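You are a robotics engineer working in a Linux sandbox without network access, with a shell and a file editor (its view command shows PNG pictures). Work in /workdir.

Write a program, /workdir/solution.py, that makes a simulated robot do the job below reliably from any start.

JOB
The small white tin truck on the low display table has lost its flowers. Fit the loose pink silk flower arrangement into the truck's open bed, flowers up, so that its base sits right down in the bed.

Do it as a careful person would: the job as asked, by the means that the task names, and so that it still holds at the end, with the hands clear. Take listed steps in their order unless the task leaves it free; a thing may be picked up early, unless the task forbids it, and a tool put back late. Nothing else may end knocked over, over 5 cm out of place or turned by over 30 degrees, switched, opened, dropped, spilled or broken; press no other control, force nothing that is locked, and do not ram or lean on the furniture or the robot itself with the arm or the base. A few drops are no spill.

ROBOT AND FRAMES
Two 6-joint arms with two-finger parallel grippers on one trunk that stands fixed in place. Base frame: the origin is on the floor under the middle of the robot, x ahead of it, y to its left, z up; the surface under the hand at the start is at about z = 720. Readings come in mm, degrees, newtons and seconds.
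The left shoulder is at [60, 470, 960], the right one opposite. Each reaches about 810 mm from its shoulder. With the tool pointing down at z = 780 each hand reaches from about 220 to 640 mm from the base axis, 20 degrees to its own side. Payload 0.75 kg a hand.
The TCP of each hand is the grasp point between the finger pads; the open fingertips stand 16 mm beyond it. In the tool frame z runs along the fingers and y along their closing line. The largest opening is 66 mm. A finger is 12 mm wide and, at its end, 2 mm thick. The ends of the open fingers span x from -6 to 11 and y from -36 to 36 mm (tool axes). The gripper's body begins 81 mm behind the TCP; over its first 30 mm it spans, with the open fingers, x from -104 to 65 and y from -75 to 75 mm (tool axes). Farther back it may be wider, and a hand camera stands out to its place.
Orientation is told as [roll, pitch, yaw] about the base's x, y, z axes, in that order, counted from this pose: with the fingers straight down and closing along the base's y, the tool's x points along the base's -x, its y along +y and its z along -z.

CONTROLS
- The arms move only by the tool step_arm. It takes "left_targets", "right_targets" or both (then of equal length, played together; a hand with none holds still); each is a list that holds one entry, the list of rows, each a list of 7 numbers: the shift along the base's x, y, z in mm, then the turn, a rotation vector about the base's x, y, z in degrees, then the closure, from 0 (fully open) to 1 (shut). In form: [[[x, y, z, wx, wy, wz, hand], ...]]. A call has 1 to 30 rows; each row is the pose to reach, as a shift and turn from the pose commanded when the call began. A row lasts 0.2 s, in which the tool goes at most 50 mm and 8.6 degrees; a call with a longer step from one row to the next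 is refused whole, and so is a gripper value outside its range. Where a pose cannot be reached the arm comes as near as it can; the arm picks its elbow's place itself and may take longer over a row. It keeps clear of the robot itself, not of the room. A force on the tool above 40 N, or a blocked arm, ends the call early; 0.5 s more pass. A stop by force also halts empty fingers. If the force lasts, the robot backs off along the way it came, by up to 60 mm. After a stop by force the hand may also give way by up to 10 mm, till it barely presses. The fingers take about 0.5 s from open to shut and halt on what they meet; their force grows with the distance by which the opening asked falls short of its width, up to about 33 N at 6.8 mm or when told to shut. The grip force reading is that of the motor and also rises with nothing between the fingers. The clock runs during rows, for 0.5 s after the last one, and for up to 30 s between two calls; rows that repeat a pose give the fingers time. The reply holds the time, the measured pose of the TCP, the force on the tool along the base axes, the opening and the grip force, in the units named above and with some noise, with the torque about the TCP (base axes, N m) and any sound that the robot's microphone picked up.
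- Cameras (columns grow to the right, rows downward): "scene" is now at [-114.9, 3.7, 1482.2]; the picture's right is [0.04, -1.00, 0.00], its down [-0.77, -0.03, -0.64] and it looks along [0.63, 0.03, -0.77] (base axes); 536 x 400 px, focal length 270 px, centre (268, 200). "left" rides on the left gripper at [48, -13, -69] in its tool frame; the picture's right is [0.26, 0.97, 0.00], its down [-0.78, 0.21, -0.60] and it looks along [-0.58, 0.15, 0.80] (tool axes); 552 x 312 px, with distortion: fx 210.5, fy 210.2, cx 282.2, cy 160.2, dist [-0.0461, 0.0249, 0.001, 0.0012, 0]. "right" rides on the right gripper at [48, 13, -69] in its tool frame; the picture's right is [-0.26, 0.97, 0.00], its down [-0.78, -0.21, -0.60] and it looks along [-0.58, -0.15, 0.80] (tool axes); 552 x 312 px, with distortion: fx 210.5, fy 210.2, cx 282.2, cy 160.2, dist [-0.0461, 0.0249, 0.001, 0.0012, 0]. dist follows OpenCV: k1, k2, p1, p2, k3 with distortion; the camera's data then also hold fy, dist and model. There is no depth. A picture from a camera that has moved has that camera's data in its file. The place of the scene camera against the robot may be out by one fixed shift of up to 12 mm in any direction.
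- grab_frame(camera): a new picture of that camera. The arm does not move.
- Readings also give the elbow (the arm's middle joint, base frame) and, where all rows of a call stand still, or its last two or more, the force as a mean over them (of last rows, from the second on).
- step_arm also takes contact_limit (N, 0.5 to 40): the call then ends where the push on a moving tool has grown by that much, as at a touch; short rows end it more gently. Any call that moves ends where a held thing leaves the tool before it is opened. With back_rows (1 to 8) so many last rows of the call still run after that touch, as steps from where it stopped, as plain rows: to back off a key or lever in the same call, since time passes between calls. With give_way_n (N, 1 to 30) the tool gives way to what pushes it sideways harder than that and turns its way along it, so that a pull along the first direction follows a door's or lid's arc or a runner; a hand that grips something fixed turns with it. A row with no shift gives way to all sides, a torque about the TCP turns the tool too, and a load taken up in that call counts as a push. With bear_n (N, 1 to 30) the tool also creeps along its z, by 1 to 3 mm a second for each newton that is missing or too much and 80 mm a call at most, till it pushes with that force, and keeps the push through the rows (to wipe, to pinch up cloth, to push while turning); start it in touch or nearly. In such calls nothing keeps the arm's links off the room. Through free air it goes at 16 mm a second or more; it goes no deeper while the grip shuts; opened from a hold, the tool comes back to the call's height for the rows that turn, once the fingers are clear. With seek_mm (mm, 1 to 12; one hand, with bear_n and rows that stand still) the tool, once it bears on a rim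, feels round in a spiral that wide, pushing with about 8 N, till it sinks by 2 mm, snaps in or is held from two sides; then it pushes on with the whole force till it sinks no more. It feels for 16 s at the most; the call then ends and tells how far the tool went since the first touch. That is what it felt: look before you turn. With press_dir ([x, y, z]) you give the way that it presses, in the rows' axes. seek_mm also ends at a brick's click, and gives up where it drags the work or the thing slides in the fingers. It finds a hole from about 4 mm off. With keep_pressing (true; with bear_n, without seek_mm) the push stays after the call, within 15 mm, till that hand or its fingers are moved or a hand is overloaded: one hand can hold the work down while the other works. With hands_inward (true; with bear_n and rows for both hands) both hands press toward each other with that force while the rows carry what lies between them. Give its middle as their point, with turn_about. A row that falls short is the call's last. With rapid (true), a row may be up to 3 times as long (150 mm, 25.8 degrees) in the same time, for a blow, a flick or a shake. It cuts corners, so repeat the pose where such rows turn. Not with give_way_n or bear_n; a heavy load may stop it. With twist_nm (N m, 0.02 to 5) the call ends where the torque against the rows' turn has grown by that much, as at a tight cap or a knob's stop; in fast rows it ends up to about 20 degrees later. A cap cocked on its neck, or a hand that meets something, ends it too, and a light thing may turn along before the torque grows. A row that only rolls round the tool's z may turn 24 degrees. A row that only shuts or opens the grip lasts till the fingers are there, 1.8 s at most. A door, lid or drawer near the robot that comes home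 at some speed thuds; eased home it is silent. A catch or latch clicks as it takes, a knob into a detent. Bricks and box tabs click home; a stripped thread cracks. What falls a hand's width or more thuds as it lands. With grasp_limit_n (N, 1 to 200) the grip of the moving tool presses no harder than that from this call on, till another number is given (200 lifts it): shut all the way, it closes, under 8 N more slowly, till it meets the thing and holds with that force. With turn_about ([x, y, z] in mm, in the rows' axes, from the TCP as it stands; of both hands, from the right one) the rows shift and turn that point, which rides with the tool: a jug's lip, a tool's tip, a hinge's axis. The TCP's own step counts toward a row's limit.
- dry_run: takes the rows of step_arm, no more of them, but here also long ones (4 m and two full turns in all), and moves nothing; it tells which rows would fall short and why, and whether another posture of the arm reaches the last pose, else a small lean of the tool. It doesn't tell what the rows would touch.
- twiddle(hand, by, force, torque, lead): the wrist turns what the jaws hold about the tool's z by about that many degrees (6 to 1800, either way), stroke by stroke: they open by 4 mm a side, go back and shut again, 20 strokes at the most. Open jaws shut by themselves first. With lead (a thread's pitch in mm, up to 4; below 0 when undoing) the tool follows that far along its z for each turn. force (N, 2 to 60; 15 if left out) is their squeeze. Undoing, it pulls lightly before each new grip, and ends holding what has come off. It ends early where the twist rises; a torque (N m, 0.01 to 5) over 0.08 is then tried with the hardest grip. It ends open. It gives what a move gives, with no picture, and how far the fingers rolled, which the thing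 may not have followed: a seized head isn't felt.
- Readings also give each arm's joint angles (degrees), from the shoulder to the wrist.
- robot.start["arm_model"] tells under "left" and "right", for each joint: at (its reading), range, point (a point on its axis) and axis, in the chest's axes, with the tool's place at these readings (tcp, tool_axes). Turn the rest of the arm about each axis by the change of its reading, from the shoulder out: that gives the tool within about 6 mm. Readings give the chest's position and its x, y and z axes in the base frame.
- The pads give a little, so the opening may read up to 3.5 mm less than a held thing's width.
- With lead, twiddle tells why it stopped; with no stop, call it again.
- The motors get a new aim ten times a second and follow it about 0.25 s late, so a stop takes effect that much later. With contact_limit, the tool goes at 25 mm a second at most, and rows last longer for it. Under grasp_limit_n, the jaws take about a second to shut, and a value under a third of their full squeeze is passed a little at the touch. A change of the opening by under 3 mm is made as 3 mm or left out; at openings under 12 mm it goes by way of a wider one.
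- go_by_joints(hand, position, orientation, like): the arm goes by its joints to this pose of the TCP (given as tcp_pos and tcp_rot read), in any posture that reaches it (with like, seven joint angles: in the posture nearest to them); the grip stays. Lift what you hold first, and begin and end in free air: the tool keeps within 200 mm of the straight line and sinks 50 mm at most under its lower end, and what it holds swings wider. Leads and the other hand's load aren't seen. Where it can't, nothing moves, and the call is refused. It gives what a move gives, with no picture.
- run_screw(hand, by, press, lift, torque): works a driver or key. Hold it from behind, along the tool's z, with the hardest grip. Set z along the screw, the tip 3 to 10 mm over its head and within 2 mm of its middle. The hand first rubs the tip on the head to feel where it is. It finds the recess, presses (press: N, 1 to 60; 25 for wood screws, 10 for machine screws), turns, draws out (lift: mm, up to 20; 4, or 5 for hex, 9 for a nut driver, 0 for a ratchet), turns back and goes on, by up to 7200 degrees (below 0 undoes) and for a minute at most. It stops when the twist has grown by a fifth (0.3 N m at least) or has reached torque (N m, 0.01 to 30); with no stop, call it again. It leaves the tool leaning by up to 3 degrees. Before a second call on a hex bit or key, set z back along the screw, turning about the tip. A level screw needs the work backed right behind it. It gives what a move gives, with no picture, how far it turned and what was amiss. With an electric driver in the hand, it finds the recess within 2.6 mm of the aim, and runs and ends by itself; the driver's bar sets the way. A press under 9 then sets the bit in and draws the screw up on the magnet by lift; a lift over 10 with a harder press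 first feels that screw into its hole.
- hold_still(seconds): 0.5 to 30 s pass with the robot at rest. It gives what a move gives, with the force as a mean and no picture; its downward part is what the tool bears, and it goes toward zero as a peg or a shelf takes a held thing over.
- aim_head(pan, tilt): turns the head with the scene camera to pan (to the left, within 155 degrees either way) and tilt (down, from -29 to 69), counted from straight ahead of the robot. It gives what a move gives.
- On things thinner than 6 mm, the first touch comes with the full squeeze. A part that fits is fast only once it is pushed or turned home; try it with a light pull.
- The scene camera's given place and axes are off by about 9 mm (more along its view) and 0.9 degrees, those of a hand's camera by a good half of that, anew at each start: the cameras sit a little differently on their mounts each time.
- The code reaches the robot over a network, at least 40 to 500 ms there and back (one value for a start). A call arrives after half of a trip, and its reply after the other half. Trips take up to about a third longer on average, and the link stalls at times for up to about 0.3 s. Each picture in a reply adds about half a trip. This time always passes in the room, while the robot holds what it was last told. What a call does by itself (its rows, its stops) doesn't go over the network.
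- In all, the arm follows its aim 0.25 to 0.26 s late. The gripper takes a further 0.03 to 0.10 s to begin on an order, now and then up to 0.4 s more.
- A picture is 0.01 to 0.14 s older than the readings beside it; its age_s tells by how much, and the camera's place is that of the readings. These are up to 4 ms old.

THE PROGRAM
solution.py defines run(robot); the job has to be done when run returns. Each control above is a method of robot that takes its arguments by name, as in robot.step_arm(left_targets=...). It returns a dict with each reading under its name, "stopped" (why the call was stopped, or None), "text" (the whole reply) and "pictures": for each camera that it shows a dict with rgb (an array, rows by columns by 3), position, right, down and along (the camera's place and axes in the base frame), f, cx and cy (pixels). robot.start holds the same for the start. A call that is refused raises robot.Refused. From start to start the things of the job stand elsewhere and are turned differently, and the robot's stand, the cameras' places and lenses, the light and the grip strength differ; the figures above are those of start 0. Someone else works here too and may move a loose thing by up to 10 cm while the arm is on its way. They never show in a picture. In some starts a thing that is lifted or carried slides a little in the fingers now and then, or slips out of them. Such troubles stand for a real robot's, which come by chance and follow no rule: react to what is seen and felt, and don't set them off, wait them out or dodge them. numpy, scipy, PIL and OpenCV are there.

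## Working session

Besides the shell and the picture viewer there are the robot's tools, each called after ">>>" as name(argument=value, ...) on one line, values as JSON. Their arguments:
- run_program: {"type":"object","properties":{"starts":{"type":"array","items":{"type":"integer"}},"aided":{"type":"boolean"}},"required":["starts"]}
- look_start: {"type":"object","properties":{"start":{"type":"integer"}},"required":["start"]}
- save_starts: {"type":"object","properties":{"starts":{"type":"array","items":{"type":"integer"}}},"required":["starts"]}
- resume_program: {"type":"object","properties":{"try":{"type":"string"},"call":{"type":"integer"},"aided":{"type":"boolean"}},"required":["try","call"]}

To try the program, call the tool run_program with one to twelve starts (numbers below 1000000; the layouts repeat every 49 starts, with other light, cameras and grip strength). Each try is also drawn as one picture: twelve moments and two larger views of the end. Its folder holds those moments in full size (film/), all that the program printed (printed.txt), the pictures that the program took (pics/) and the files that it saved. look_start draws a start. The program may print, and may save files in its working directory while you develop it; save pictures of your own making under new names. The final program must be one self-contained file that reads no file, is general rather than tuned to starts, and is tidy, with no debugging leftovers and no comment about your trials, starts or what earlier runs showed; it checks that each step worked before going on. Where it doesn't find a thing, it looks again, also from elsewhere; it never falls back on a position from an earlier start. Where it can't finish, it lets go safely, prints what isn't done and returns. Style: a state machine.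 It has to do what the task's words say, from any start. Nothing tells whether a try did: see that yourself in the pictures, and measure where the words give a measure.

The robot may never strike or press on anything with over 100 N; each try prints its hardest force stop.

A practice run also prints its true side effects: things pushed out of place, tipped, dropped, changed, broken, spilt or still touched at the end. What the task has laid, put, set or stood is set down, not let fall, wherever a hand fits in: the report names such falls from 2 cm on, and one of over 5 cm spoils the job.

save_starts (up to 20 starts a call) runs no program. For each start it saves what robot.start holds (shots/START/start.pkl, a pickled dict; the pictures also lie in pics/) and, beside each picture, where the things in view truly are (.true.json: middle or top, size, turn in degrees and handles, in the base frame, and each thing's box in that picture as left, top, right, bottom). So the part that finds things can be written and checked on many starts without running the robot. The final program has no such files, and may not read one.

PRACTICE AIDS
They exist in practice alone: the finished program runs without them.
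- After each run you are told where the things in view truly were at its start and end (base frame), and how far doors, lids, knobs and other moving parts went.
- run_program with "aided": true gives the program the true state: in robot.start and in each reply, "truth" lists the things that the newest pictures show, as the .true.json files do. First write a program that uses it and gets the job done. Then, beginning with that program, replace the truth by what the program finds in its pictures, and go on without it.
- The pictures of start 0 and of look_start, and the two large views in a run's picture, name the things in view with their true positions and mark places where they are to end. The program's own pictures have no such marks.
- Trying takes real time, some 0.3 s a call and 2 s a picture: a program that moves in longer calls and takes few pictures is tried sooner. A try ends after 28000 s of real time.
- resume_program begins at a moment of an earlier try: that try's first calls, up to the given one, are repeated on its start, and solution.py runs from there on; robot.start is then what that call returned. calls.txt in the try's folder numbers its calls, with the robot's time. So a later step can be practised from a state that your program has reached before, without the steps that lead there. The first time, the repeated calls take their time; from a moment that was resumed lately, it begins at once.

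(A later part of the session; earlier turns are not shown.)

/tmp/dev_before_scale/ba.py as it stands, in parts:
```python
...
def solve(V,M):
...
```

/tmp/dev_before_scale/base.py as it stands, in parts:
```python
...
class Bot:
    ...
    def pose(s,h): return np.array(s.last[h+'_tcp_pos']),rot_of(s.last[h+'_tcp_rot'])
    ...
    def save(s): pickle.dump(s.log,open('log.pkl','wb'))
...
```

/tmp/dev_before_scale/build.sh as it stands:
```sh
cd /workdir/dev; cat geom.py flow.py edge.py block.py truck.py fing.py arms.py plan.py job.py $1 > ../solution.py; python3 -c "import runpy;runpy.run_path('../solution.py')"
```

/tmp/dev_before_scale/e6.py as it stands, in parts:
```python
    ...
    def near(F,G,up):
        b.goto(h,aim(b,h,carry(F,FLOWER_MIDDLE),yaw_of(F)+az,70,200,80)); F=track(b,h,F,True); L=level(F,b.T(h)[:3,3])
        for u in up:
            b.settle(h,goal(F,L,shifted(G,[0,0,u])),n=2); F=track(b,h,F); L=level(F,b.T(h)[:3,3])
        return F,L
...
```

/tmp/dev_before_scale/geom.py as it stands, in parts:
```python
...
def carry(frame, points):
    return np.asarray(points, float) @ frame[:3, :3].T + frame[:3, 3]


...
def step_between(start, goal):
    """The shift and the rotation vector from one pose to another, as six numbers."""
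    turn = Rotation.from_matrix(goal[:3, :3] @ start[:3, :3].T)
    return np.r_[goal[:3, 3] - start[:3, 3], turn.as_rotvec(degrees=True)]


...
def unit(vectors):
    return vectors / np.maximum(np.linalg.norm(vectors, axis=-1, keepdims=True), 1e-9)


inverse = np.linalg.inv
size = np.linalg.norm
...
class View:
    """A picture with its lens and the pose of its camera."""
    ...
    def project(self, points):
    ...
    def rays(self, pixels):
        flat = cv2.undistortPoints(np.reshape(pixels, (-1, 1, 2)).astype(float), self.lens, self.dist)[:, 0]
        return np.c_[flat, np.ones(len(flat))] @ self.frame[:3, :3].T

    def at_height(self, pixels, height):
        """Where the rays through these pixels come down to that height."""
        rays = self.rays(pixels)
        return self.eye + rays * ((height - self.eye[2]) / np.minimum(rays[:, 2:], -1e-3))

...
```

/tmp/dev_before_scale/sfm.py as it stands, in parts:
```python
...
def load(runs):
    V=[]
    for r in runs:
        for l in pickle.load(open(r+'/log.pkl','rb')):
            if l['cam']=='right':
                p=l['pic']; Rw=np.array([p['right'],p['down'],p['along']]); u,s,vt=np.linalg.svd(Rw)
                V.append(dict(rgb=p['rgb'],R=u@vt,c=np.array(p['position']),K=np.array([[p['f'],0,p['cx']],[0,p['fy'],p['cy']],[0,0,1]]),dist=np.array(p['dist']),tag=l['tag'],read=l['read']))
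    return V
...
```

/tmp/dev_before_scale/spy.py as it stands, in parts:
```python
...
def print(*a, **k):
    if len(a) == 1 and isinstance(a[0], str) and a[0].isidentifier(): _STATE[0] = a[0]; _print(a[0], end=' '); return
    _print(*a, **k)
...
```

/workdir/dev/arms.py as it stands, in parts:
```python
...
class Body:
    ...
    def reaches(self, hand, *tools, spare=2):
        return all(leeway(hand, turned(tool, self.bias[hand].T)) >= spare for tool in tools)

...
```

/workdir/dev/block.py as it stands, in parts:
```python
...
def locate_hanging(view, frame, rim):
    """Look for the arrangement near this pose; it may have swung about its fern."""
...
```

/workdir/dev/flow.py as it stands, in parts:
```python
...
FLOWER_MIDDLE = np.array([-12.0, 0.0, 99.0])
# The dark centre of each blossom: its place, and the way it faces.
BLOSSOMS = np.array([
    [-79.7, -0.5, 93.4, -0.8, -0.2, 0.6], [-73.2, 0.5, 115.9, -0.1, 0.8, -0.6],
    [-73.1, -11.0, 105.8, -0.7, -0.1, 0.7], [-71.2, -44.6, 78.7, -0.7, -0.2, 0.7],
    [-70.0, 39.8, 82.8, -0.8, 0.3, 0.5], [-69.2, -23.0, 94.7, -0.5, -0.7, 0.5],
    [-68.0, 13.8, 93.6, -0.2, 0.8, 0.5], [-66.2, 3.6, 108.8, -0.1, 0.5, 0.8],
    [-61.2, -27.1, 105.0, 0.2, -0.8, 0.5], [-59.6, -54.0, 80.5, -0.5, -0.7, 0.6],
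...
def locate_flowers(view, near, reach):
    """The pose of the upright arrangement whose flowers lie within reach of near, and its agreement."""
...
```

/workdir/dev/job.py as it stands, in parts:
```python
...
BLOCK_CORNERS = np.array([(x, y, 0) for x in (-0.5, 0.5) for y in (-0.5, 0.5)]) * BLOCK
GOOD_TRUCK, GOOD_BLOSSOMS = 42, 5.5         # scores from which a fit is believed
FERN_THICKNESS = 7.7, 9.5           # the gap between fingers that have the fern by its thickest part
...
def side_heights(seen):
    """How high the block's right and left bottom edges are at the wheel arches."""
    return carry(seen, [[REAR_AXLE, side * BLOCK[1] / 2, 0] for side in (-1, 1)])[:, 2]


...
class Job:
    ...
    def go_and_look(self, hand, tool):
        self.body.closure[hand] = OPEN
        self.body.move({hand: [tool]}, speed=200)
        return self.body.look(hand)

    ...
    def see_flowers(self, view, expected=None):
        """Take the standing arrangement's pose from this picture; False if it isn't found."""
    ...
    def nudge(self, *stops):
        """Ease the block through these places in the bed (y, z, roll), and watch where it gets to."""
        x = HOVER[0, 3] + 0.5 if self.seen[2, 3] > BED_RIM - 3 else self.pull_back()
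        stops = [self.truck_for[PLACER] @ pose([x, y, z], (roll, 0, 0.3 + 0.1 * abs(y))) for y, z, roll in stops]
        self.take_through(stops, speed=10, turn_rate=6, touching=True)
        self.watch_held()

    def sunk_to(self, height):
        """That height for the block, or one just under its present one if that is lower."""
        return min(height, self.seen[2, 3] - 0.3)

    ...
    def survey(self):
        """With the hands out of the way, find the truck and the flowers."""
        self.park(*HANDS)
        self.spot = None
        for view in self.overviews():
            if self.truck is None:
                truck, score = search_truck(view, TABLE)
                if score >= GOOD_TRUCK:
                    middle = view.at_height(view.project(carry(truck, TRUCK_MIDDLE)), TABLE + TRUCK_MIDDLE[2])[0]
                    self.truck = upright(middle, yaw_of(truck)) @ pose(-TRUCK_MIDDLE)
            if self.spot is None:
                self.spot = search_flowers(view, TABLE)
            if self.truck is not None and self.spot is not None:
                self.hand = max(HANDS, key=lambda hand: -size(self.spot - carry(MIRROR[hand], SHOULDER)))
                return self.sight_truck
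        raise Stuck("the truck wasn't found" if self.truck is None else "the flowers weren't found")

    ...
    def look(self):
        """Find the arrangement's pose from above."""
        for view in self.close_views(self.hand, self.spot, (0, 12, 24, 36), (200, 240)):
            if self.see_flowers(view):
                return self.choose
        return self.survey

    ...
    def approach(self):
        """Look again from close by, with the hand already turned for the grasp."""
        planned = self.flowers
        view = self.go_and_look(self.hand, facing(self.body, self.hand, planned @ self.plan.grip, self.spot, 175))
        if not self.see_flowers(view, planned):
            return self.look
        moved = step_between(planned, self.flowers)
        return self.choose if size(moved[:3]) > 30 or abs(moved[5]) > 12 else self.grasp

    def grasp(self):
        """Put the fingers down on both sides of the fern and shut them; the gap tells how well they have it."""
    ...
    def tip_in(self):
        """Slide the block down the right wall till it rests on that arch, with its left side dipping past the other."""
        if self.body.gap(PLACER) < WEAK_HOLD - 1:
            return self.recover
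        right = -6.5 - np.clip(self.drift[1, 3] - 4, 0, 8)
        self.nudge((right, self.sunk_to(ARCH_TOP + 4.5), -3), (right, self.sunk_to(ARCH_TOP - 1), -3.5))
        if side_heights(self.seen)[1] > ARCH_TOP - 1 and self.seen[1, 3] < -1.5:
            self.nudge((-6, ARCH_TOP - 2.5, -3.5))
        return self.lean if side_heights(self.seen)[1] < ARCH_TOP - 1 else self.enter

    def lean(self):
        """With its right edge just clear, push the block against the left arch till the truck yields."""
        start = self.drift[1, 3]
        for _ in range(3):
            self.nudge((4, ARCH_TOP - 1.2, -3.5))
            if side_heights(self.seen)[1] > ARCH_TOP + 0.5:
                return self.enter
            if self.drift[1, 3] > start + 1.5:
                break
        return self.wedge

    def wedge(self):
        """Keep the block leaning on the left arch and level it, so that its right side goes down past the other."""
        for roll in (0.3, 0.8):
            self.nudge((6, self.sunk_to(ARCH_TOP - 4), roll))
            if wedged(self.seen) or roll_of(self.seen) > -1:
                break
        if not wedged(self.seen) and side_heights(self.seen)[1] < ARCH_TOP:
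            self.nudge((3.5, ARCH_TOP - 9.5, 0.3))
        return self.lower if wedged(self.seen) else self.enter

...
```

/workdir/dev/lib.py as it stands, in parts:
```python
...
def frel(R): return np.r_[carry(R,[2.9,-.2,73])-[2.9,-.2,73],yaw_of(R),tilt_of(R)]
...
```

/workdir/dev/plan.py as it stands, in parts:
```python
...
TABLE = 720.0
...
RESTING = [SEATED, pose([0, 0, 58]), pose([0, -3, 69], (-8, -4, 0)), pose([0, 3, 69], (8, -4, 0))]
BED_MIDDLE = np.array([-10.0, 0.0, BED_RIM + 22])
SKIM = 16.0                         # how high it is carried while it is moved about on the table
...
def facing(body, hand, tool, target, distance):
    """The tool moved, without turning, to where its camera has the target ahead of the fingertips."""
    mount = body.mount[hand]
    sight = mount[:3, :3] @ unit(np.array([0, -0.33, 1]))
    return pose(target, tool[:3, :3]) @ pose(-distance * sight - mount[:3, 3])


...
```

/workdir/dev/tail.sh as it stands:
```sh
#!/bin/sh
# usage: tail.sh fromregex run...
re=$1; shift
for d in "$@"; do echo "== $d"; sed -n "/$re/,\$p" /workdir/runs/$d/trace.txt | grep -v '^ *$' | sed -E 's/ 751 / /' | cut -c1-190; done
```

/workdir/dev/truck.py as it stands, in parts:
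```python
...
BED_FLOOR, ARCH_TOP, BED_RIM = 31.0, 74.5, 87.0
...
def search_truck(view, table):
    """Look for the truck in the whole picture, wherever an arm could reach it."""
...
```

```bash
cd /workdir/dev; cat > tland1.py <<'E'
from lib import *
D=pickle.load(open('/tmp/land0.pkl','rb'))+pickle.load(open('/tmp/land1.pkl','rb'))
print(Counter(d['kind'] for d in D))
O=[];W=[];P=[];EY=[]
use=[d for d in D if d['h']>=7]
for n,d in enumerate(use):
    v=View(d['pic'],d['frame']); Fi=inverse(d['F']); dots=d['dots']
    eye=carry(Fi,v.eye); EY.append(eye)
    px=v.project(carry(d['F'],BLOSSOMS[:,:3]))
    g=size(dots[:,None]-px,axis=2).min(1); dots=dots[g>1.5]
    w=unit(v.rays(dots)@Fi[:3,:3].T)
    # near the flowers only
    t=((FLOWER_MIDDLE-eye)*w).sum(1); m=size(eye+t[:,None]*w-FLOWER_MIDDLE,axis=1)<95
    O+=[eye]*m.sum(); W+=list(w[m]); P+=[n]*m.sum()
O,W,P,EY=map(np.array,(O,W,P,EY)); kind=np.array([d['kind'] for d in use])
print(len(O))
grid=np.zeros((200,160,120),np.float32); org=np.array([-100,-80,50.])
def splat(idx,sign):
    for i in idx:
        t0=((FLOWER_MIDDLE-O[i])*W[i]).sum(); p=np.round(O[i]+(t0+np.arange(-100,100))[:,None]*W[i]-org).astype(int)
        p=p[((p>=0)&(p<grid.shape)).all(1)]; np.add.at(grid,tuple(p.T),sign)
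from scipy.ndimage import gaussian_filter
alive=np.ones(len(O),bool); splat(range(len(O)),1); out=[]
for it in range(40):
    g=gaussian_filter(grid,0.8); p=np.array(np.unravel_index(g.argmax(),g.shape))+org
    for gate in (2,1.6,1.4):
        r=p-O; dist=size(r-(r*W).sum(1)[:,None]*W,axis=1); m=alive&(dist<gate)
        A=(np.eye(3)-W[m][:,:,None]*W[m][:,None]); p=np.linalg.solve(A.sum(0)+1e-3*np.eye(3),np.einsum('nij,nj->i',A,O[m])+1e-3*p)
    n=unit(-W[m].mean(0)); cos=unit(EY-p)@n; hit=np.zeros(len(EY),bool); hit[P[m]]=True
    sd=1/np.sqrt(np.linalg.eigvalsh(A.sum(0)/m.sum())[0])
    print(it,p,n,m.sum(),'rms %.2f'%np.sqrt((dist[m]**2).mean()),'depthgain %.0f'%sd,'rate',[round(hit[(cos>a)&(cos<=b)].mean(),2) if ((cos>a)&(cos<=b)).any() else None for a,b in ((.95,1),(.8,.95),(.35,.8))],{k:round(hit[kind==k].mean(),2) for k in('watch','look','approach')})
    out.append(np.r_[p,n,m.sum(),[hit[kind==k].mean() for k in('watch','look','approach')]])
    kill=alive&(dist<2.2); splat(np.flatnonzero(kill),-1); alive&=~kill
np.save('/tmp/gaps.npy',out)
# how well do the old ones do
for b in BLOSSOMS:
    r={}
    for k in('watch','look','approach'):
        h=[];e=[]
        for d in use[::3]:
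            if d['kind']!=k: continue
            v=View(dict(d['pic'],rgb=np.zeros((2,2,3))),d['frame']); g=size(d['dots']-v.project(carry(d['F'],b[:3])),axis=1).min(); h.append(g<1.2)
        r[k]=round(np.mean(h),2)
    if r['watch']>.1: print(b,r)
E
python3 tland1.py | sed 's/np.float64//g'
```

```text
Counter({'watch': 720, 'look': 171, 'approach': 134})
23372
0 [ 22.7 -49.7  98.8] [-0.7 -0.4  0.5] 620 rms 0.51 depthgain 2 rate [(0.76), (0.58), (0.43)] {'watch': (0.74), 'look': (0.38), 'approach': (0.54)}
1 [ 12.3 -63.   74.3] [-0.7 -0.6  0.5] 527 rms 0.57 depthgain 8 rate [(0.81), (0.67), (0.01)] {'watch': (0.81), 'look': (0.0), 'approach': (0.02)}
2 [-71.5 -30.4  86.9] [-0.5 -0.8  0.4] 491 rms 0.41 depthgain 7 rate [(0.75), (0.0), (0.03)] {'watch': (0.75), 'look': (0.02), 'approach': (0.0)}
3 [-60.2 -44.9  59.2] [-0.5 -0.7  0.5] 381 rms 0.46 depthgain 8 rate [(0.59), (0.0), (0.01)] {'watch': (0.58), 'look': (0.01), 'approach': (0.02)}
4 [-67.9 -50.5  81.2] [-0.5 -0.7  0.5] 361 rms 0.41 depthgain 7 rate [(0.56), (0.17), (0.0)] {'watch': (0.55), 'look': (0.01), 'approach': (0.01)}
5 [-71.9 -22.5 104.8] [-0.5 -0.8  0.4] 329 rms 0.36 depthgain 8 rate [(0.51), (0.0), (0.0)] {'watch': (0.51), 'look': (0.0), 'approach': (0.0)}
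6 [ 34.5 -68.5  63.5] [-0.7 -0.5  0.5] 266 rms 0.68 depthgain 4 rate [(0.37), (0.0), (0.1)] {'watch': (0.37), 'look': (0.16), 'approach': (0.01)}
7 [ 31.3 -67.6  71.3] [-0.7 -0.5  0.5] 192 rms 0.56 depthgain 13 rate [(0.3), (0.0), (0.0)] {'watch': (0.3), 'look': (0.0), 'approach': (0.0)}
8 [-19.3 -51.   96. ] [-0.6 -0.6  0.5] 220 rms 0.75 depthgain 2 rate [(0.29), (0.17), (0.01)] {'watch': (0.28), 'look': (0.17), 'approach': (0.05)}
9 [ -0.1 -46.3  94.5] [-0.7 -0.6  0.4] 205 rms 0.71 depthgain 5 rate [(0.3), (0.0), (0.03)] {'watch': (0.3), 'look': (0.06), 'approach': (0.0)}
10 [-48.    3.9 118. ] [-0.5 -0.8  0.4] 191 rms 0.71 depthgain 4 rate [(0.28), (0.07), (0.08)] {'watch': (0.27), 'look': (0.02), 'approach': (0.08)}
11 [-75.5 -18.7 103.8] [-0.4 -0.7  0.5] 210 rms 0.80 depthgain 3 rate [(0.29), (0.14), (0.09)] {'watch': (0.28), 'look': (0.09), 'approach': (0.09)}
12 [-47.9 -11.4 109.4] [-0.2  0.1  1. ] 167 rms 0.46 depthgain 2 rate [(0.9), (0.34), (0.06)] {'watch': (0.02), 'look': (0.53), 'approach': (0.5)}
13 [-39.2  42.3  89. ] [-0.4 -0.   0.9] 151 rms 0.47 depthgain 4 rate [(0.8), (0.13), (0.01)] {'watch': (0.0), 'look': (0.33), 'approach': (0.68)}
14 [-18.9  -7.5 115.2] [-0.6 -0.7  0.4] 178 rms 0.71 depthgain 3 rate [(0.24), (0.45), (0.1)] {'watch': (0.24), 'look': (0.1), 'approach': (0.02)}
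15 [-42.8 -47.9  81.6] [-0.5 -0.2  0.8] 201 rms 0.82 depthgain 2 rate [None, (0.18), (0.26)] {'watch': (0.18), 'look': (0.25), 'approach': (0.34)}
16 [-19.5  -2.5 118.3] [-0.6 -0.8  0.3] 162 rms 0.64 depthgain 7 rate [(0.25), (0.0), (0.0)] {'watch': (0.25), 'look': (0.01), 'approach': (0.01)}
17 [-70.1 -17.3 111.3] [-0.3  0.4  0.9] 148 rms 0.50 depthgain 5 rate [(0.88), (0.17), (0.0)] {'watch': (0.0), 'look': (0.29), 'approach': (0.76)}
18 [-20.5  28.1 109.5] [-0.4  0.   0.9] 194 rms 0.74 depthgain 3 rate [(0.8), (0.53), (0.04)] {'watch': (0.0), 'look': (0.5), 'approach': (0.82)}
19 [  7.4 -55.7  78.8] [-0.6 -0.6  0.5] 126 rms 0.44 depthgain 5 rate [(0.19), (0.0), (0.03)] {'watch': (0.18), 'look': (0.04), 'approach': (0.0)}
20 [-29.9   2.1 113.7] [-0.3  0.1  0.9] 144 rms 0.71 depthgain 3 rate [(0.62), (0.46), (0.01)] {'watch': (0.01), 'look': (0.49), 'approach': (0.41)}
21 [-15.9 -58.6  80.7] [-0.6 -0.6  0.5] 149 rms 0.64 depthgain 5 rate [(0.22), (0.5), (0.01)] {'watch': (0.22), 'look': (0.01), 'approach': (0.01)}
22 [-24.4  -4.  111.1] [-0.6 -0.7  0.5] 177 rms 0.85 depthgain 2 rate [(0.23), (0.2), (0.09)] {'watch': (0.22), 'look': (0.07), 'approach': (0.15)}
23 [-33.1  28.7 104.6] [-0.2 -0.1  1. ] 138 rms 0.55 depthgain 3 rate [(0.68), (0.33), (0.02)] {'watch': (0.01), 'look': (0.58), 'approach': (0.25)}
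24 [-43.9  36.6  89.6] [-0.2  0.   1. ] 121 rms 0.39 depthgain 5 rate [(0.82), (0.1), (0.0)] {'watch': (0.0), 'look': (0.41), 'approach': (0.39)}
25 [-77.5  34.7  79. ] [-0.4 -0.8  0.4] 130 rms 0.65 depthgain 26 rate [(0.2), (0.0), (0.0)] {'watch': (0.2), 'look': (0.0), 'approach': (0.0)}
26 [-26.2  16.  113.2] [-0.1 -0.1  1. ] 116 rms 0.52 depthgain 3 rate [(0.54), (0.44), (0.01)] {'watch': (0.0), 'look': (0.44), 'approach': (0.32)}
27 [-19.5  10.3 114.7] [-0.5  0.2  0.9] 133 rms 0.64 depthgain 3 rate [(0.62), (0.42), (0.01)] {'watch': (0.0), 'look': (0.36), 'approach': (0.54)}
28 [-29.3  23.3 111.6] [-0.1 -0.1  1. ] 126 rms 0.51 depthgain 3 rate [(0.86), (0.33), (0.0)] {'watch': (0.0), 'look': (0.57), 'approach': (0.2)}
29 [-66.3 -42.3  90.5] [-0.1  0.2  1. ] 112 rms 0.56 depthgain 2 rate [(0.43), (0.32), (0.02)] {'watch': (0.01), 'look': (0.41), 'approach': (0.26)}
30 [-34.7  20.5 111.6] [-0.3 -0.   0.9] 121 rms 0.52 depthgain 3 rate [(0.45), (0.47), (0.0)] {'watch': (0.0), 'look': (0.48), 'approach': (0.29)}
31 [-38.3  44.8 101.8] [-0.4 -0.   0.9] 97 rms 0.51 depthgain 4 rate [(0.57), (0.12), (0.0)] {'watch': (0.0), 'look': (0.24), 'approach': (0.42)}
32 [-32.3  12.1 115.6] [-0.3  0.1  0.9] 102 rms 0.68 depthgain 3 rate [(0.59), (0.23), (0.02)] {'watch': (0.0), 'look': (0.41), 'approach': (0.24)}
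33 [-84.3   5.6  85.2] [-0.3 -0.8  0.6] 100 rms 0.65 depthgain 3 rate [(0.13), (0.0), (0.09)] {'watch': (0.12), 'look': (0.11), 'approach': (0.0)}
34 [ 12.9 -49.6  57.5] [-0.7 -0.6  0.4] 93 rms 0.56 depthgain 5 rate [(0.14), (0.0), (0.0)] {'watch': (0.14), 'look': (0.0), 'approach': (0.02)}
35 [-49.8 -55.7  81. ] [-0.6 -0.5  0.7] 98 rms 0.76 depthgain 2 rate [(0.08), (0.2), (0.11)] {'watch': (0.11), 'look': (0.1), 'approach': (0.08)}
36 [ 40.3 -63.3  71.9] [-0.7 -0.4  0.6] 114 rms 0.85 depthgain 3 rate [(0.15), (0.02), (0.07)] {'watch': (0.14), 'look': (0.14), 'approach': (0.0)}
37 [-52.   10.1 108.8] [-0.3 -0.1  1. ] 92 rms 0.76 depthgain 2 rate [(0.28), (0.29), (0.03)] {'watch': (0.02), 'look': (0.21), 'approach': (0.3)}
38 [-78.2 -16.5  91. ] [-0.3 -0.6  0.7] 88 rms 0.64 depthgain 2 rate [(0.24), (0.02), (0.05)] {'watch': (0.11), 'look': (0.04), 'approach': (0.09)}
39 [ -6.1 -48.6 102.3] [-0.5  0.5  0.7] 77 rms 0.45 depthgain 4 rate [(0.38), (0.11), (0.01)] {'watch': (0.0), 'look': (0.28), 'approach': (0.22)}
[-79.7  -0.5  93.4  -0.8  -0.2   0.6] {'watch': (0.98), 'look': (0.2), 'approach': (0.35)}
[-73.1 -11.  105.8  -0.7  -0.1   0.7] {'watch': (0.84), 'look': (0.67), 'approach': (0.71)}
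[-71.2 -44.6  78.7  -0.7  -0.2   0.7] {'watch': (1.0), 'look': (0.23), 'approach': (0.65)}
[-69.2 -23.   94.7  -0.5  -0.7   0.5] {'watch': (1.0), 'look': (0.05), 'approach': (0.03)}
[-59.6 -54.   80.5  -0.5  -0.7   0.6] {'watch': (0.99), 'look': (0.0), 'approach': (0.09)}
[-57.1 -43.1  88.2  -0.5  -0.2   0.9] {'watch': (0.13), 'look': (0.42), 'approach': (0.71)}
[-55.4 -19.  105.9  -0.1  -0.2   1. ] {'watch': (1.0), 'look': (0.98), 'approach': (0.97)}
[-50.   -1.2 109.    0.1  -0.2   1. ] {'watch': (0.21), 'look': (0.64), 'approach': (0.71)}
[-47.3 -25.1 103.5   0.1  -0.5   0.8] {'watch': (0.41), 'look': (0.47), 'approach': (0.29)}
[-20.3 -46.5  85.5  -0.5  -0.8   0.3] {'watch': (0.34), 'look': (0.02), 'approach': (0.0)}
[-13.  -42.8  96.6  -0.2  -0.2   0.9] {'watch': (0.54), 'look': (0.78), 'approach': (1.0)}
[ -4.8 -56.2  83.3   0.3  -0.9   0.4] {'watch': (0.16), 'look': (0.0), 'approach': (0.0)}
[ 12.  -46.3  94.5   0.1  -0.6   0.8] {'watch': (0.11), 'look': (0.39), 'approach': (0.18)}
[ 13.8 -53.1  88.3   0.1  -0.5   0.9] {'watch': (0.37), 'look': (0.59), 'approach': (0.68)}
[ 20.6 -64.6  84.6   0.6  -0.8   0.3] {'watch': (0.15), 'look': (0.02), 'approach': (0.03)}
[ 23.6 -60.6  65.9  -0.5  -0.9  -0.2] {'watch': (0.47), 'look': (0.02), 'approach': (0.0)}
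[ 29.9 -59.3  81.9   0.2  -0.8   0.5] {'watch': (0.98), 'look': (0.03), 'approach': (0.03)}
```

```bash
cd /workdir/dev; cat > tland2.py <<'E'
from lib import *
import lib
D=pickle.load(open('/tmp/land0.pkl','rb'))+pickle.load(open('/tmp/land1.pkl','rb'))
G=np.load('/tmp/gaps.npy')
sel=eval(sys.argv[1]); lib.BLOSSOMS=np.r_[BLOSSOMS,np.round(G[sel,:6],1)]
rng=np.random.default_rng(0)
R=[];Fa=[]
poor=('start6','start19','start2','start7','start35','start15','start26')
for n,d in enumerate(D):
    if d['kind']!='watch' or d['tr'] is None: continue
    p=d['run'].endswith(poor)
    if not p and n%4: continue
    v=View(d['pic'],d['frame']); T=d['T']; rim=carry(T,[0,0,BED_RIM])[2]
    g=d['F']@pose(rng.normal(size=3)*3,rng.normal(size=3)*1.5)
    F,h=locate_hanging(v,g,rim); e=frel(inverse(T)@F)-d['tr']; R.append((p,h,*e))
    if n%3==0:
        Fa.append(locate_hanging(v,g@pose([rng.normal()*10,0,0],(0,0,rng.choice([-40,40,180]))),rim)[1])
R=np.array(R)
for p in (0,1):
    m=R[:,0]==p; print('poor' if p else 'good',m.sum(),'H',np.percentile(R[m,1],[0,5,25,50]),'mean',R[m,2:].mean(0),'sd',np.round(R[m,2:].std(0),2).tolist(),'err',np.percentile(size(R[m,2:5],axis=1),[50,90,99,100]))
print('false',np.percentile(Fa,[50,90,99,100]))
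R=[];Fa=[]
for n,d in enumerate(D):
    if d['kind']=='watch' or n%3: continue
    v=View(d['pic'],d['frame']); near=carry(d['F'],FLOWER_MIDDLE)+rng.normal(size=3)*[15,15,3]
    F,h=locate_flowers(v,near,120); R.append((d['h'],h,size(step_between(F,d['F']))))
    pic=dict(d['pic'],rgb=d['pic']['rgb'][:,::-1].copy()); v=View(pic,d['frame']); px=v.project(near); px[0]=551-px[0]
    Fa.append(locate_flowers(v,v.at_height(px,near[2])[0],120)[1])
R=np.array(R); print('top',len(R),np.percentile(R[:,0],[0,5,25,50]),np.percentile(R[:,1],[0,5,25,50]),'diff',np.percentile(R[:,2],[50,90,100]),'false',np.percentile(Fa,[50,90,99,100]))
E
(OMP_NUM_THREADS=1 python3 tland2.py '[]' > /tmp/o1 & OMP_NUM_THREADS=1 python3 tland2.py '[0,1,2,3,4,5,6,12,13,17,18,23]' > /tmp/o2; wait); cat /tmp/o1 /tmp/o2
```

```text
good 128 H [ 7.1  7.7  9.  10. ] mean [-0.9 -0.5  1.   0.2 -0. ] sd [0.68, 0.96, 1.03, 0.39, 0.44] err [1.9 3.2 3.8 4.1]
poor 218 H [5.6 6.  6.8 7.7] mean [-0.3  0.1  0.2  0.2  0.1] sd [0.9, 1.32, 1.38, 0.39, 0.54] err [1.6 3.4 5.6 7.1]
false [3.4 4.  4.8 4.8]
top 104 [ 6.9  7.8  9.7 10.9] [ 4.7  7.8  9.7 10.8] diff [  0.1   0.6 111. ] false [4.2 4.8 5.3 5.4]
good 128 H [ 8.8 11.2 12.7 14.3] mean [-0.8 -0.4  1.   0.3 -0. ] sd [0.65, 0.95, 1.06, 0.37, 0.41] err [1.9 3.  3.6 4.3]
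poor 218 H [ 7.3  8.6  9.7 10.7] mean [-0.4 -0.1  0.2  0.2  0.1] sd [0.86, 1.23, 1.38, 0.39, 0.58] err [1.5 3.3 5.2 6.8]
false [3.8 4.5 5.6 5.6]
top 104 [ 6.9  7.8  9.7 10.9] [ 7.3  9.  11.7 13. ] diff [ 0.3  1.2 12.9] false [4.7 5.3 5.9 5.9]
```

```bash
cd /workdir/dev; python3 - <<'E'
import numpy as np,re
G=np.load('/tmp/gaps.npy')[[0,1,2,3,4,5,6,12,13,17,18,23],:6]
s=open('flow.py').read()
a=s.index('BLOSSOMS = np.array([')+len('BLOSSOMS = np.array(');b=s.index('])\n',a)
B=np.r_[np.array(eval(s[a:b+1])),np.round(G,1)]+0.0
B=B[np.argsort(B[:,0],kind='stable')]
f=lambda r:'['+', '.join('%.1f'%(x+0.0 if x else 0.0) for x in r)+']'
rows=''.join('    '+', '.join(f(r) for r in B[i:i+2])+',\n' for i in range(0,len(B),2))
s=s[:a]+'[\n'+rows+s[b:]
s=s.replace("# The dark centre of each blossom: its place, and the way it faces.","# Dark dots on the blossoms (their centres, and gaps between petals): the place of each, and the way it faces.")
open('flow.py','w').write(s)
s=open('job.py').read()
s=s.replace("GOOD_TRUCK, GOOD_BLOSSOMS = 42, 5.5         # scores from which a fit is believed",
"FOUND_TRUCK, GOOD_TRUCK, GOOD_BLOSSOMS = 42, 28, 6.6        # scores from which a fit is believed")
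s=s.replace("""                truck, score = search_truck(view, TABLE)
                if score >= GOOD_TRUCK:""","""                truck, score = search_truck(view, TABLE)
                if score >= FOUND_TRUCK:""")
s=s.replace('''        """Look again from close by, with the hand already turned for the grasp."""
        planned = self.flowers
        view = self.go_and_look(self.hand, facing(self.body, self.hand, planned @ self.plan.grip, self.spot, 175))
        if not self.see_flowers(view, planned):
            return self.look
        moved = step_between(planned, self.flowers)
        return self.choose if size(moved[:3]) > 30 or abs(moved[5]) > 12 else self.grasp
''','''        """Look again from close by, with the hand already turned for the grasp, or else leaning less."""
        planned = self.flowers
        for turn, distance in ((0, 175), (20, 195)):
            tool = facing(self.body, self.hand, planned @ self.plan.grip @ pose(turn=(0, turn, 0)), self.spot, distance)
            if self.body.reaches(self.hand, tool, spare=-6) and self.see_flowers(self.go_and_look(self.hand, tool), planned):
                moved = step_between(planned, self.flowers)
                return self.choose if size(moved[:3]) > 30 or abs(moved[5]) > 12 else self.grasp
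        return self.look
''')
open('job.py','w').write(s)
s=open('plan.py').read()
s=s.replace("BED_MIDDLE = np.array([-10.0, 0.0, BED_RIM + 22])","BED_MIDDLE = np.array([-10.0, 0.0, BED_RIM + 10])")
open('plan.py','w').write(s)
E
cat tplan.py reach.py | head -60
```

```text
import sys; sys.path.insert(0,'/workdir/dev')
from lib import *
class R: start=start(0)
b=Body(R); seen=set()
el=lambda h,*T:min(joints_for(h,t)[2] for t in T)
for s in range(49):
    F,T=layout(s); t0=time.time(); S=F
    p=plan_placing(b,F,T,8) or plan_staging(b,F,T,('right','left')); msg=''
    if p and not p.into_bed:
        S=p.path[-1]; r=inverse(T)@S; msg='st %s %d,%d e%d -> %s %d'%(p.hand[0],yaw_of(p.grip@DOWN),tilt_of(p.grip@DOWN),el(p.hand,F@p.grip,S@p.grip),r[:2,3].round(),yaw_of(r)); p=plan_placing(b,S,T,2)
    w=p and list(watch_places(b,T,[T@x@p.grip for x in (ARRIVAL,SEATED)]))
    print(s,T[:2,3].round(),msg,p and 'lean %d e%d,%d'%(round(tilt_of(p.grip@DOWN)),el('left',S@p.grip,raised(S,55)@p.grip),el('left',*[x@p.grip for x in p.path+[T@HOVER,T@SEATED]])),w and len(w),'%.0fs'%(time.time()-t0))
from common import *
from geom import *
import json
DOWN = np.diag([-1.0, 1.0, -1.0])
def tool_pose(p,az,lean,roll=0):
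    return pose(p,(0,0,az))@pose(turn=(0,-lean,0))@pose(turn=DOWN)@pose(turn=(0,0,roll))
def ik(h,T):
    m=np.diag([1,-1. if h=='left' else 1,1]); R=m@T[:3,:3]@m; w=m@T[:3,3]-199.7*R[:,2]-[60,-470,960]
    L1,L2=305.9,300; d=size(w)
    if d>L1+L2-.1: return None,d
    q1=np.degrees(np.arctan2(w[1],w[0])); g=np.degrees(np.arccos((L1*L1+L2*L2-d*d)/2/L1/L2)); e=np.degrees(np.arcsin(w[2]/d)+np.arccos((L1*L1+d*d-L2*L2)/2/L1/d))
    q2=78.77-e; q4=191.23-g
    M=Rot.from_euler('ZY',[q1,q2+q4-90],degrees=True).as_matrix().T@R@Rot.from_euler('y',-90,degrees=True).as_matrix()
    return np.r_[q1,q2,q4,Rot.from_matrix(M).as_euler('XYX',degrees=True)],d
def layout(s):
    T={}
    for c in ['left','right','scene']:
        for t in json.load(open(f'/workdir/shots/{s}/pics/000_{c}.true.json'))['things']: T[t['name']]=t
    f=T['small silk flower arrangement'];b=T['third top-shelf truck bed']
    return upright([*f['centre'][:2],720],f['yaw'])@pose([-3.5,0,0]),upright([*b['top'][:2],720],b['yaw'])
if __name__=='__main__':
  for s in range(49):
    F,B=layout(s); best=[]
    for h in ['right','left']:
      for lean in range(0,61,5):
        for az in range(-180,180,10):
            G=tool_pose([18,-10,141],az,lean); ok=True; mg=1e9;Q=[]
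            for T in (B@pose([0,0,105])@G,F@G,F@pose([0,0,105])@G):
                q,d=ik(h,T)
                if d>588 or q[2]>165 or not 15<q[4]<118 or abs(q[5])>163 or abs(q[3])>163 or q[1]>65: ok=False;break
                Q.append(q)
            if ok: best.append((lean,h,az,Q))
    if best:
        l=min(b[0] for b in best); print(s,round(yaw_of(F)),B[:2,3],'lean',l,[(b[1][0],b[2]) for b in best if b[0]==l],'pick q',[b for b in best if b[0]==l][0][3][1].round(0))
    else: print(s,round(yaw_of(F)),B[:2,3],'none')
```

```bash
cd /workdir/dev; python3 - <<'E'
s=open('job.py').read()
s=s.replace("if self.body.reaches(self.hand, tool, spare=-6) and self.see_flowers(","if self.see_flowers(")
open('job.py','w').write(s)
E
python3 tplan.py | awk '{print $1,$(NF-1)}' | tr '\n' ';'; echo; sh tail.sh '^enter' 041_start44 | sed -E 's/#[0-9]+r T[0-9]+ H[0-9.]+ //' | head -42
```

```text
0 5;1 5;2 5;3 5;4 5;5 5;6 5;7 5;8 5;9 5;10 5;11 5;12 5;13 5;14 5;15 5;16 5;17 5;18 5;19 5;20 5;21 5;22 5;23 5;24 5;25 5;26 5;27 5;28 5;29 5;30 5;31 5;32 5;33 5;34 5;35 5;36 5;37 5;38 5;39 5;40 5;41 5;42 5;43 5;44 5;45 5;46 5;47 4;48 5;
== 041_start44
enter@76 >-2,81,-1.5 e[0 1 -2] fz4 [0.2 -2.1 79.0 -1.6 0.1 1.0] RL[80 78] true [2 -1 78] B[467 0 0] g8.4 
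tip_in@81 >-6,74,-3.5 e[0 1 1] fz-2 [-0.1 -2.4 73.1 -3.4 0.3 0.3] RL[75 71] true [-0 -2 73] B[468 -2 1] g8.4 
lean@84 >4,73,-3.5 e[-1 -2 1] fz-2 [-0.2 -1.2 74.6 -4.2 0.1 0.6] RL[77 72] true [-0 -0 73] B[467 -1 0] g8.4 
wedge@86 >6,70,0.3 e[-2 -2 5] fz-2 [0.1 2.4 76.2 0.2 -0.1 0.5] RL[76 76] true [1 2 75] B[467 0 0] g8.4 
enter@90 >-2,81,-1.5 e[-1 1 -3] fz-2 [-0.5 0.0 77.7 -1.3 -0.1 0.5] RL[79 77] true [0 0 77] B[468 0 0] g8.4 
tip_in@93 >-6,74,-3.5 e[1 1 -0] fz-3 [-1.4 -3.2 73.4 -3.4 0.5 0.8] RL[76 71] true [-0 -2 72] B[469 -2 1] g8.4 
lean@96 >4,73,-3.5 e[-1 -2 1] fz-2 [-0.8 -1.6 73.9 -3.4 0.2 1.4] RL[76 72] true [-0 -1 72] B[467 1 0] g8.4 
wedge@99 >6,70,0.3 e[-1 -2 5] fz-3 [0.3 1.7 76.5 -0.1 -0.3 0.4] RL[77 76] true [2 2 75] B[467 2 -1] g8.4 
enter@102 >-2,81,-1.5 e[0 1 -1] fz-2 [-0.5 -1.8 79.7 -1.8 0.2 0.7] RL[81 79] true [1 -0 78] B[468 2 -1] g8.4 
tip_in@105 >-6,74,-3.5 e[1 1 1] fz-1 [0.5 -2.0 74.3 -3.2 0.0 1.3] RL[76 72] true [1 -2 73] B[469 1 0] g8.4 
lean@109 >4,73,-3.5 e[-1 -2 1] fz-2 [0.0 0.6 74.5 -2.9 0.1 1.3] RL[76 73] true [1 1 73] B[467 3 -1] g8.4 
wedge@112 >6,70,0.3 e[-1 -2 5] fz-3 [-0.3 1.2 75.9 -0.3 0.0 0.6] RL[76 76] true [1 3 74] B[467 3 -1] g8.4 
enter@115 >-2,81,-1.5 e[1 1 -0] fz-1 [0.3 -0.6 80.9 -1.4 -0.1 0.7] RL[82 80] true [1 0 79] B[468 3 -1] g8.4 
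tip_in@118 >-6,74,-3.5 e[1 1 2] fz-0 [0.8 -1.7 74.3 -2.9 0.1 0.9] RL[76 72] true [2 -2 73] B[468 2 0] g8.4 
lean@121 >4,73,-3.5 e[-1 -2 1] fz-3 [-0.2 -1.2 74.2 -3.8 0.3 0.7] RL[77 72] true [1 -1 73] B[466 3 -1] g8.4 
wedge@124 >6,70,0.3 e[-1 -2 5] fz-2 [0.4 1.6 76.5 -0.2 -0.5 0.7] RL[77 76] true [2 3 75] B[467 3 -1] g8.4 
enter@127 >-2,81,-1.5 e[1 1 -2] fz-5 [-0.6 -0.8 79.3 -1.1 0.3 1.0] RL[80 79] true [1 2 77] B[468 3 -1] g8.4 
tip_in@130 >-6,74,-3.5 e[2 2 0] fz-2 [-0.4 -3.2 72.7 -3.3 0.5 0.8] RL[75 71] true [1 -2 71] B[469 3 -1] g8.4 
lean@134 >4,73,-3.5 e[-1 -1 1] fz-2 [-0.1 -2.5 73.3 -3.9 0.0 1.8] RL[76 71] true [1 -2 72] B[467 8 -2] g8.4 
wedge@137 >6,70,0.3 e[-1 -3 5] fz-4 [-0.3 0.2 76.2 -0.5 -0.2 0.4] RL[76 76] true [0 3 75] B[468 8 -2] g8.4 
enter@140 >-2,81,-1.5 e[1 -0 0] fz-6 [0.6 -2.6 82.4 -1.8 0.1 0.9] RL[84 81] true [2 -2 81] B[469 8 -2] g8.4 
tip_in@143 >-12,74,-3.5 e[-0 3 0] fz5 [-1.5 0.6 70.8 -1.4 -0.2 0.9] RL[72 70] true [-2 0 71] B[470 5 -2] g8.4 
lean@147 >4,73,-3.5 e[-3 -0 -3] fz-3 [-2.6 -1.3 72.1 -2.9 -0.2 0.9] RL[74 70] true [-2 -0 70] B[468 9 -3] g8.4 
wedge@150 >6,70,0.3 e[-2 -1 3] fz-2 [-1.8 0.2 70.9 -2.2 1.3 0.8] RL[72 70] true [-1 -1 70] B[465 10 -3] g8.6 
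    >6,70,0.8 e[-2 -0 1] fz-3 [-2.7 -1.1 71.7 -1.5 1.6 0.9] RL[73 71] true [-1 0 71] B[465 10 -3] g8.9 
    >4,65,0.3 e[-2 -1 2] fz3 [-3.6 -2.4 70.0 -0.2 -0.4 0.5] RL[70 70] true [-1 -0 68] B[470 11 -3] g8.9 
lower@159 >0,59,0.0 e[-1 -0 5] fz6 [-2.2 -0.9 63.0 -0.3 -1.2 0.2] RL[63 63] true [-1 1 62] B[472 12 -4] g8.9 
    >0,52,0.0 e[2 -0 7] fz-1 [-1.3 0.6 58.0 -0.6 -1.5 0.3] RL[58 57] true [-1 -1 59] B[474 13 -4] g8.6 
    >0,47,0.0 e[2 1 10] fz2 [-0.2 1.8 57.8 0.5 -1.9 0.1] RL[57 58] true [-0 -0 59] B[476 13 -4] g8.9 
    g8.9> e[2 -2 2] fz-10 
inspect@177 H10.8 H10.8 H10.8 [0.0 1.4 57.0 -0.0 -1.9 -0.0] RL[57 57] true [-1 -1 59] B[477 13 -4] g65.8 
press@177 e[-1 1 -1] fz-6 e[-0 1 -3] fz6 e[5 0 13] fz6 H9.5 [0.4 2.5 52.1 0.1 -0.6 -0.0] RL[52 52] true [-1 -1 55] B[476 13 -4] g0.0 
    e[4 0 17] fz14 H12.6 [0.7 1.9 50.1 -0.1 -1.2 -0.3] RL[50 50] true [-1 -2 53] B[477 13 -4] g0.0 
    e[-3 2 -2] fz2 H10.5 [-1.7 0.3 31.1 -0.3 -0.4 -0.1] RL[31 31] true [-0 -0 32] B[476 13 -4] g0.0 
    e[1 -3 4] fz-9 
inspect@199 H11.4 H3.5 H11.4 [-2.6 -0.4 31.6 -0.4 -0.2 0.1] RL[32 31] true [-1 -0 32] B[476 13 -4] g0.0 
finish@199 
```

```bash
cd /workdir/dev; cat twedge.py; python3 twedge.py 039; python3 twedge.py 041
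```

```text
import sys,re,glob
for run in sys.argv[1:]:
  for d in sorted(glob.glob('/workdir/runs/%s_*'%run),key=lambda d:int(d.split('start')[1])):
    t=open(d+'/trace.txt').read()
    S=[(m.group(1),m.group(3)) for m in re.finditer(r'\n([a-z_]+)@(\d+)(.*?)(?=\n[a-z_]+@|\Z)',t,re.S)]
    def obs(b): return [[float(x) for x in m] for m in re.findall(r'\[(\S+) (\S+) (\S+) (\S+) (\S+) (\S+)\] RL\[(\S+) (\S+)\](?: true \[[^]]*\])? B\[(\S+) (\S+) (\S+)\]',b)]
    for i,(n,b) in enumerate(S[:-1]):
        if n!='lean' or not obs(S[i-1][1]): continue
        o0=obs(S[i-1][1])[-1]; o=obs(b); k=len(o)
        if S[i+1][0]=='wedge': o+=obs(S[i+1][1])
        ok=not any(x=='lean' for x,_ in S[i+1:]) and S[-1][0]=='finish'
        print('%3s'%d.split('start')[1],'OK' if ok else 'no',k,'|'.join('y%.0f %.0f/%.0f p%.0f w%.1f t%.0f'%(x[1],x[6],x[7],x[4],x[5],x[9]-o0[9]) for x in ([o0]+o)[:6]))
  6 OK 1 y-1 74/72 p0 w0.3 t0|y-2 74/69 p0 w1.3 t3|y1 71/71 p-1 w1.4 t6|y1 70/70 p-0 w0.6 t6
  8 OK 1 y-4 75/71 p0 w0.9 t0|y-1 76/72 p-0 w1.6 t5|y-1 72/71 p0 w0.3 t6|y-1 72/72 p0 w0.6 t8|y-1 66/66 p-0 w0.6 t9
 10 OK 1 y-4 74/70 p-0 w1.1 t0|y-1 74/69 p-0 w0.4 t3|y-0 71/69 p0 w0.6 t5|y0 71/71 p-0 w0.5 t7|y-0 62/61 p-1 w0.3 t8
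 14 OK 2 y-1 75/71 p-0 w0.7 t0|y-2 74/67 p0 w-0.6 t0|y-1 76/72 p-0 w1.3 t4|y0 72/70 p-0 w-0.0 t5|y-1 71/70 p0 w0.5 t7|y-0 70/70 p-0 w0.5 t8
 26 OK 2 y-2 74/71 p-0 w0.4 t0|y-1 74/70 p0 w0.4 t2|y-1 74/70 p-0 w0.7 t4|y0 72/71 p0 w0.6 t7|y1 71/71 p-0 w0.5 t6
 35 OK 1 y1 73/69 p-0 w0.8 t0|y-0 73/68 p0 w0.5 t4|y1 70/70 p-0 w0.7 t6
  6 no 1 y-4 76/73 p-0 w0.5 t0|y-2 77/72 p-1 w0.2 t2|y1 71/68 p-0 w1.2 t4|y3 72/73 p0 w0.6 t5|y1 72/71 p-1 w1.0 t5
  6 no 2 y-1 72/69 p-0 w0.7 t0|y1 72/67 p-0 w-0.2 t1|y1 79/74 p-0 w1.0 t3|y1 70/68 p0 w1.6 t4
  7 no 2 y-2 74/70 p0 w0.5 t0|y-1 74/69 p0 w0.4 t1|y-1 78/73 p-0 w1.0 t4|y2 75/76 p-0 w0.8 t4
  7 OK 2 y-1 74/71 p-1 w1.8 t0|y-1 74/68 p0 w-0.3 t0|y-0 75/70 p0 w0.5 t2|y0 72/69 p0 w0.9 t3|y-1 71/71 p0 w0.5 t5|y0 65/65 p-0 w0.3 t6
 10 no 1 y-3 75/71 p0 w0.9 t0|y-2 75/71 p0 w1.7 t4|y-0 73/71 p0 w1.3 t5|y0 72/70 p1 w1.3 t5|y-1 72/72 p0 w0.7 t5
 10 no 1 y-2 74/69 p-0 w1.1 t0|y-1 76/71 p-0 w1.0 t3|y-1 72/73 p0 w2.0 t7|y0 71/71 p-1 w0.9 t8
 10 OK 1 y-2 77/73 p0 w0.2 t0|y-2 75/71 p-0 w1.7 t3|y-1 73/71 p0 w1.6 t5|y1 71/71 p-0 w0.8 t6|y1 63/63 p-0 w0.0 t9
 17 OK 1 y-4 75/71 p0 w0.4 t0|y-1 74/70 p-0 w0.3 t2|y-0 73/71 p0 w0.9 t4|y-1 73/73 p0 w1.0 t7|y-0 63/63 p-0 w0.3 t9
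 34 OK 1 y-3 76/72 p0 w0.3 t0|y-1 76/72 p-0 w1.5 t4|y0 73/73 p-0 w0.9 t6|y2 63/63 p-0 w0.1 t7
 44 no 1 y-2 75/71 p0 w0.3 t0|y-1 77/72 p0 w0.6 t1|y2 76/76 p-0 w0.5 t2
 44 no 1 y-3 76/71 p0 w0.8 t0|y-2 76/72 p0 w1.4 t3|y2 77/76 p-0 w0.4 t4
 44 no 1 y-2 76/72 p0 w1.3 t0|y1 76/73 p0 w1.3 t2|y1 76/76 p0 w0.6 t2
 44 no 1 y-2 76/72 p0 w0.9 t0|y-1 77/72 p0 w0.7 t1|y2 77/76 p-0 w0.7 t1
 44 no 1 y-3 75/71 p0 w0.8 t0|y-2 76/71 p0 w1.8 t5|y0 76/76 p-0 w0.4 t5
 44 OK 1 y1 72/70 p-0 w0.9 t0|y-1 74/70 p-0 w0.9 t4|y0 72/70 p1 w0.8 t5|y-1 73/71 p2 w0.9 t5|y-2 70/70 p-0 w0.5 t6
 66 OK 1 y-4 75/71 p1 w0.6 t0|y-1 74/70 p-0 w0.8 t3|y-0 73/71 p1 w0.9 t4|y-1 73/72 p0 w0.8 t6|y0 64/64 p-1 w-0.2 t7
```

```bash
cd /workdir/dev; python3 - <<'E'
s=open('job.py').read()
s=s.replace("(right, self.sunk_to(ARCH_TOP - 1), -3.5))","(right, self.sunk_to(ARCH_TOP - 1.5), -4.3))")
s=s.replace("self.nudge((-6, ARCH_TOP - 2.5, -3.5))","self.nudge((-6, ARCH_TOP - 3, -4.3))")
s=s.replace('''        for _ in range(3):
            self.nudge((4, ARCH_TOP - 1.2, -3.5))
            if side_heights(self.seen)[1] > ARCH_TOP + 0.5:
                return self.enter
            if self.drift[1, 3] > start + 1.5:
                break
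''','''        for depth in (2.2, 2.7, 3.2):
            self.nudge((4, ARCH_TOP - depth, -4.5))
            left = side_heights(self.seen)[1]
            if left > ARCH_TOP + 0.5:
                return self.enter
            if self.drift[1, 3] > start + 1.5 and left < ARCH_TOP - 3.5:
                break
''')
s=s.replace("self.nudge((6, self.sunk_to(ARCH_TOP - 4), roll))","self.nudge((6, self.sunk_to(ARCH_TOP - 5), roll))")
open('job.py','w').write(s)
E
sh build.sh spy.py; python3 mock.py 0 6 1
```

```text
{'survey': 7, 'sight_truck': 7, 'look': 18, 'choose': 18, 'approach': 19, 'grasp': 19, 'stage': 6, 'lift': 8, 'carry_over': 6, 'align': 6, 'enter': 8, 'tip_in': 8, 'lean': 7, 'wedge': 7, 'lower': 6, 'inspect': 12, 'finish': 6, 'recover': 3, 'press': 4}
```

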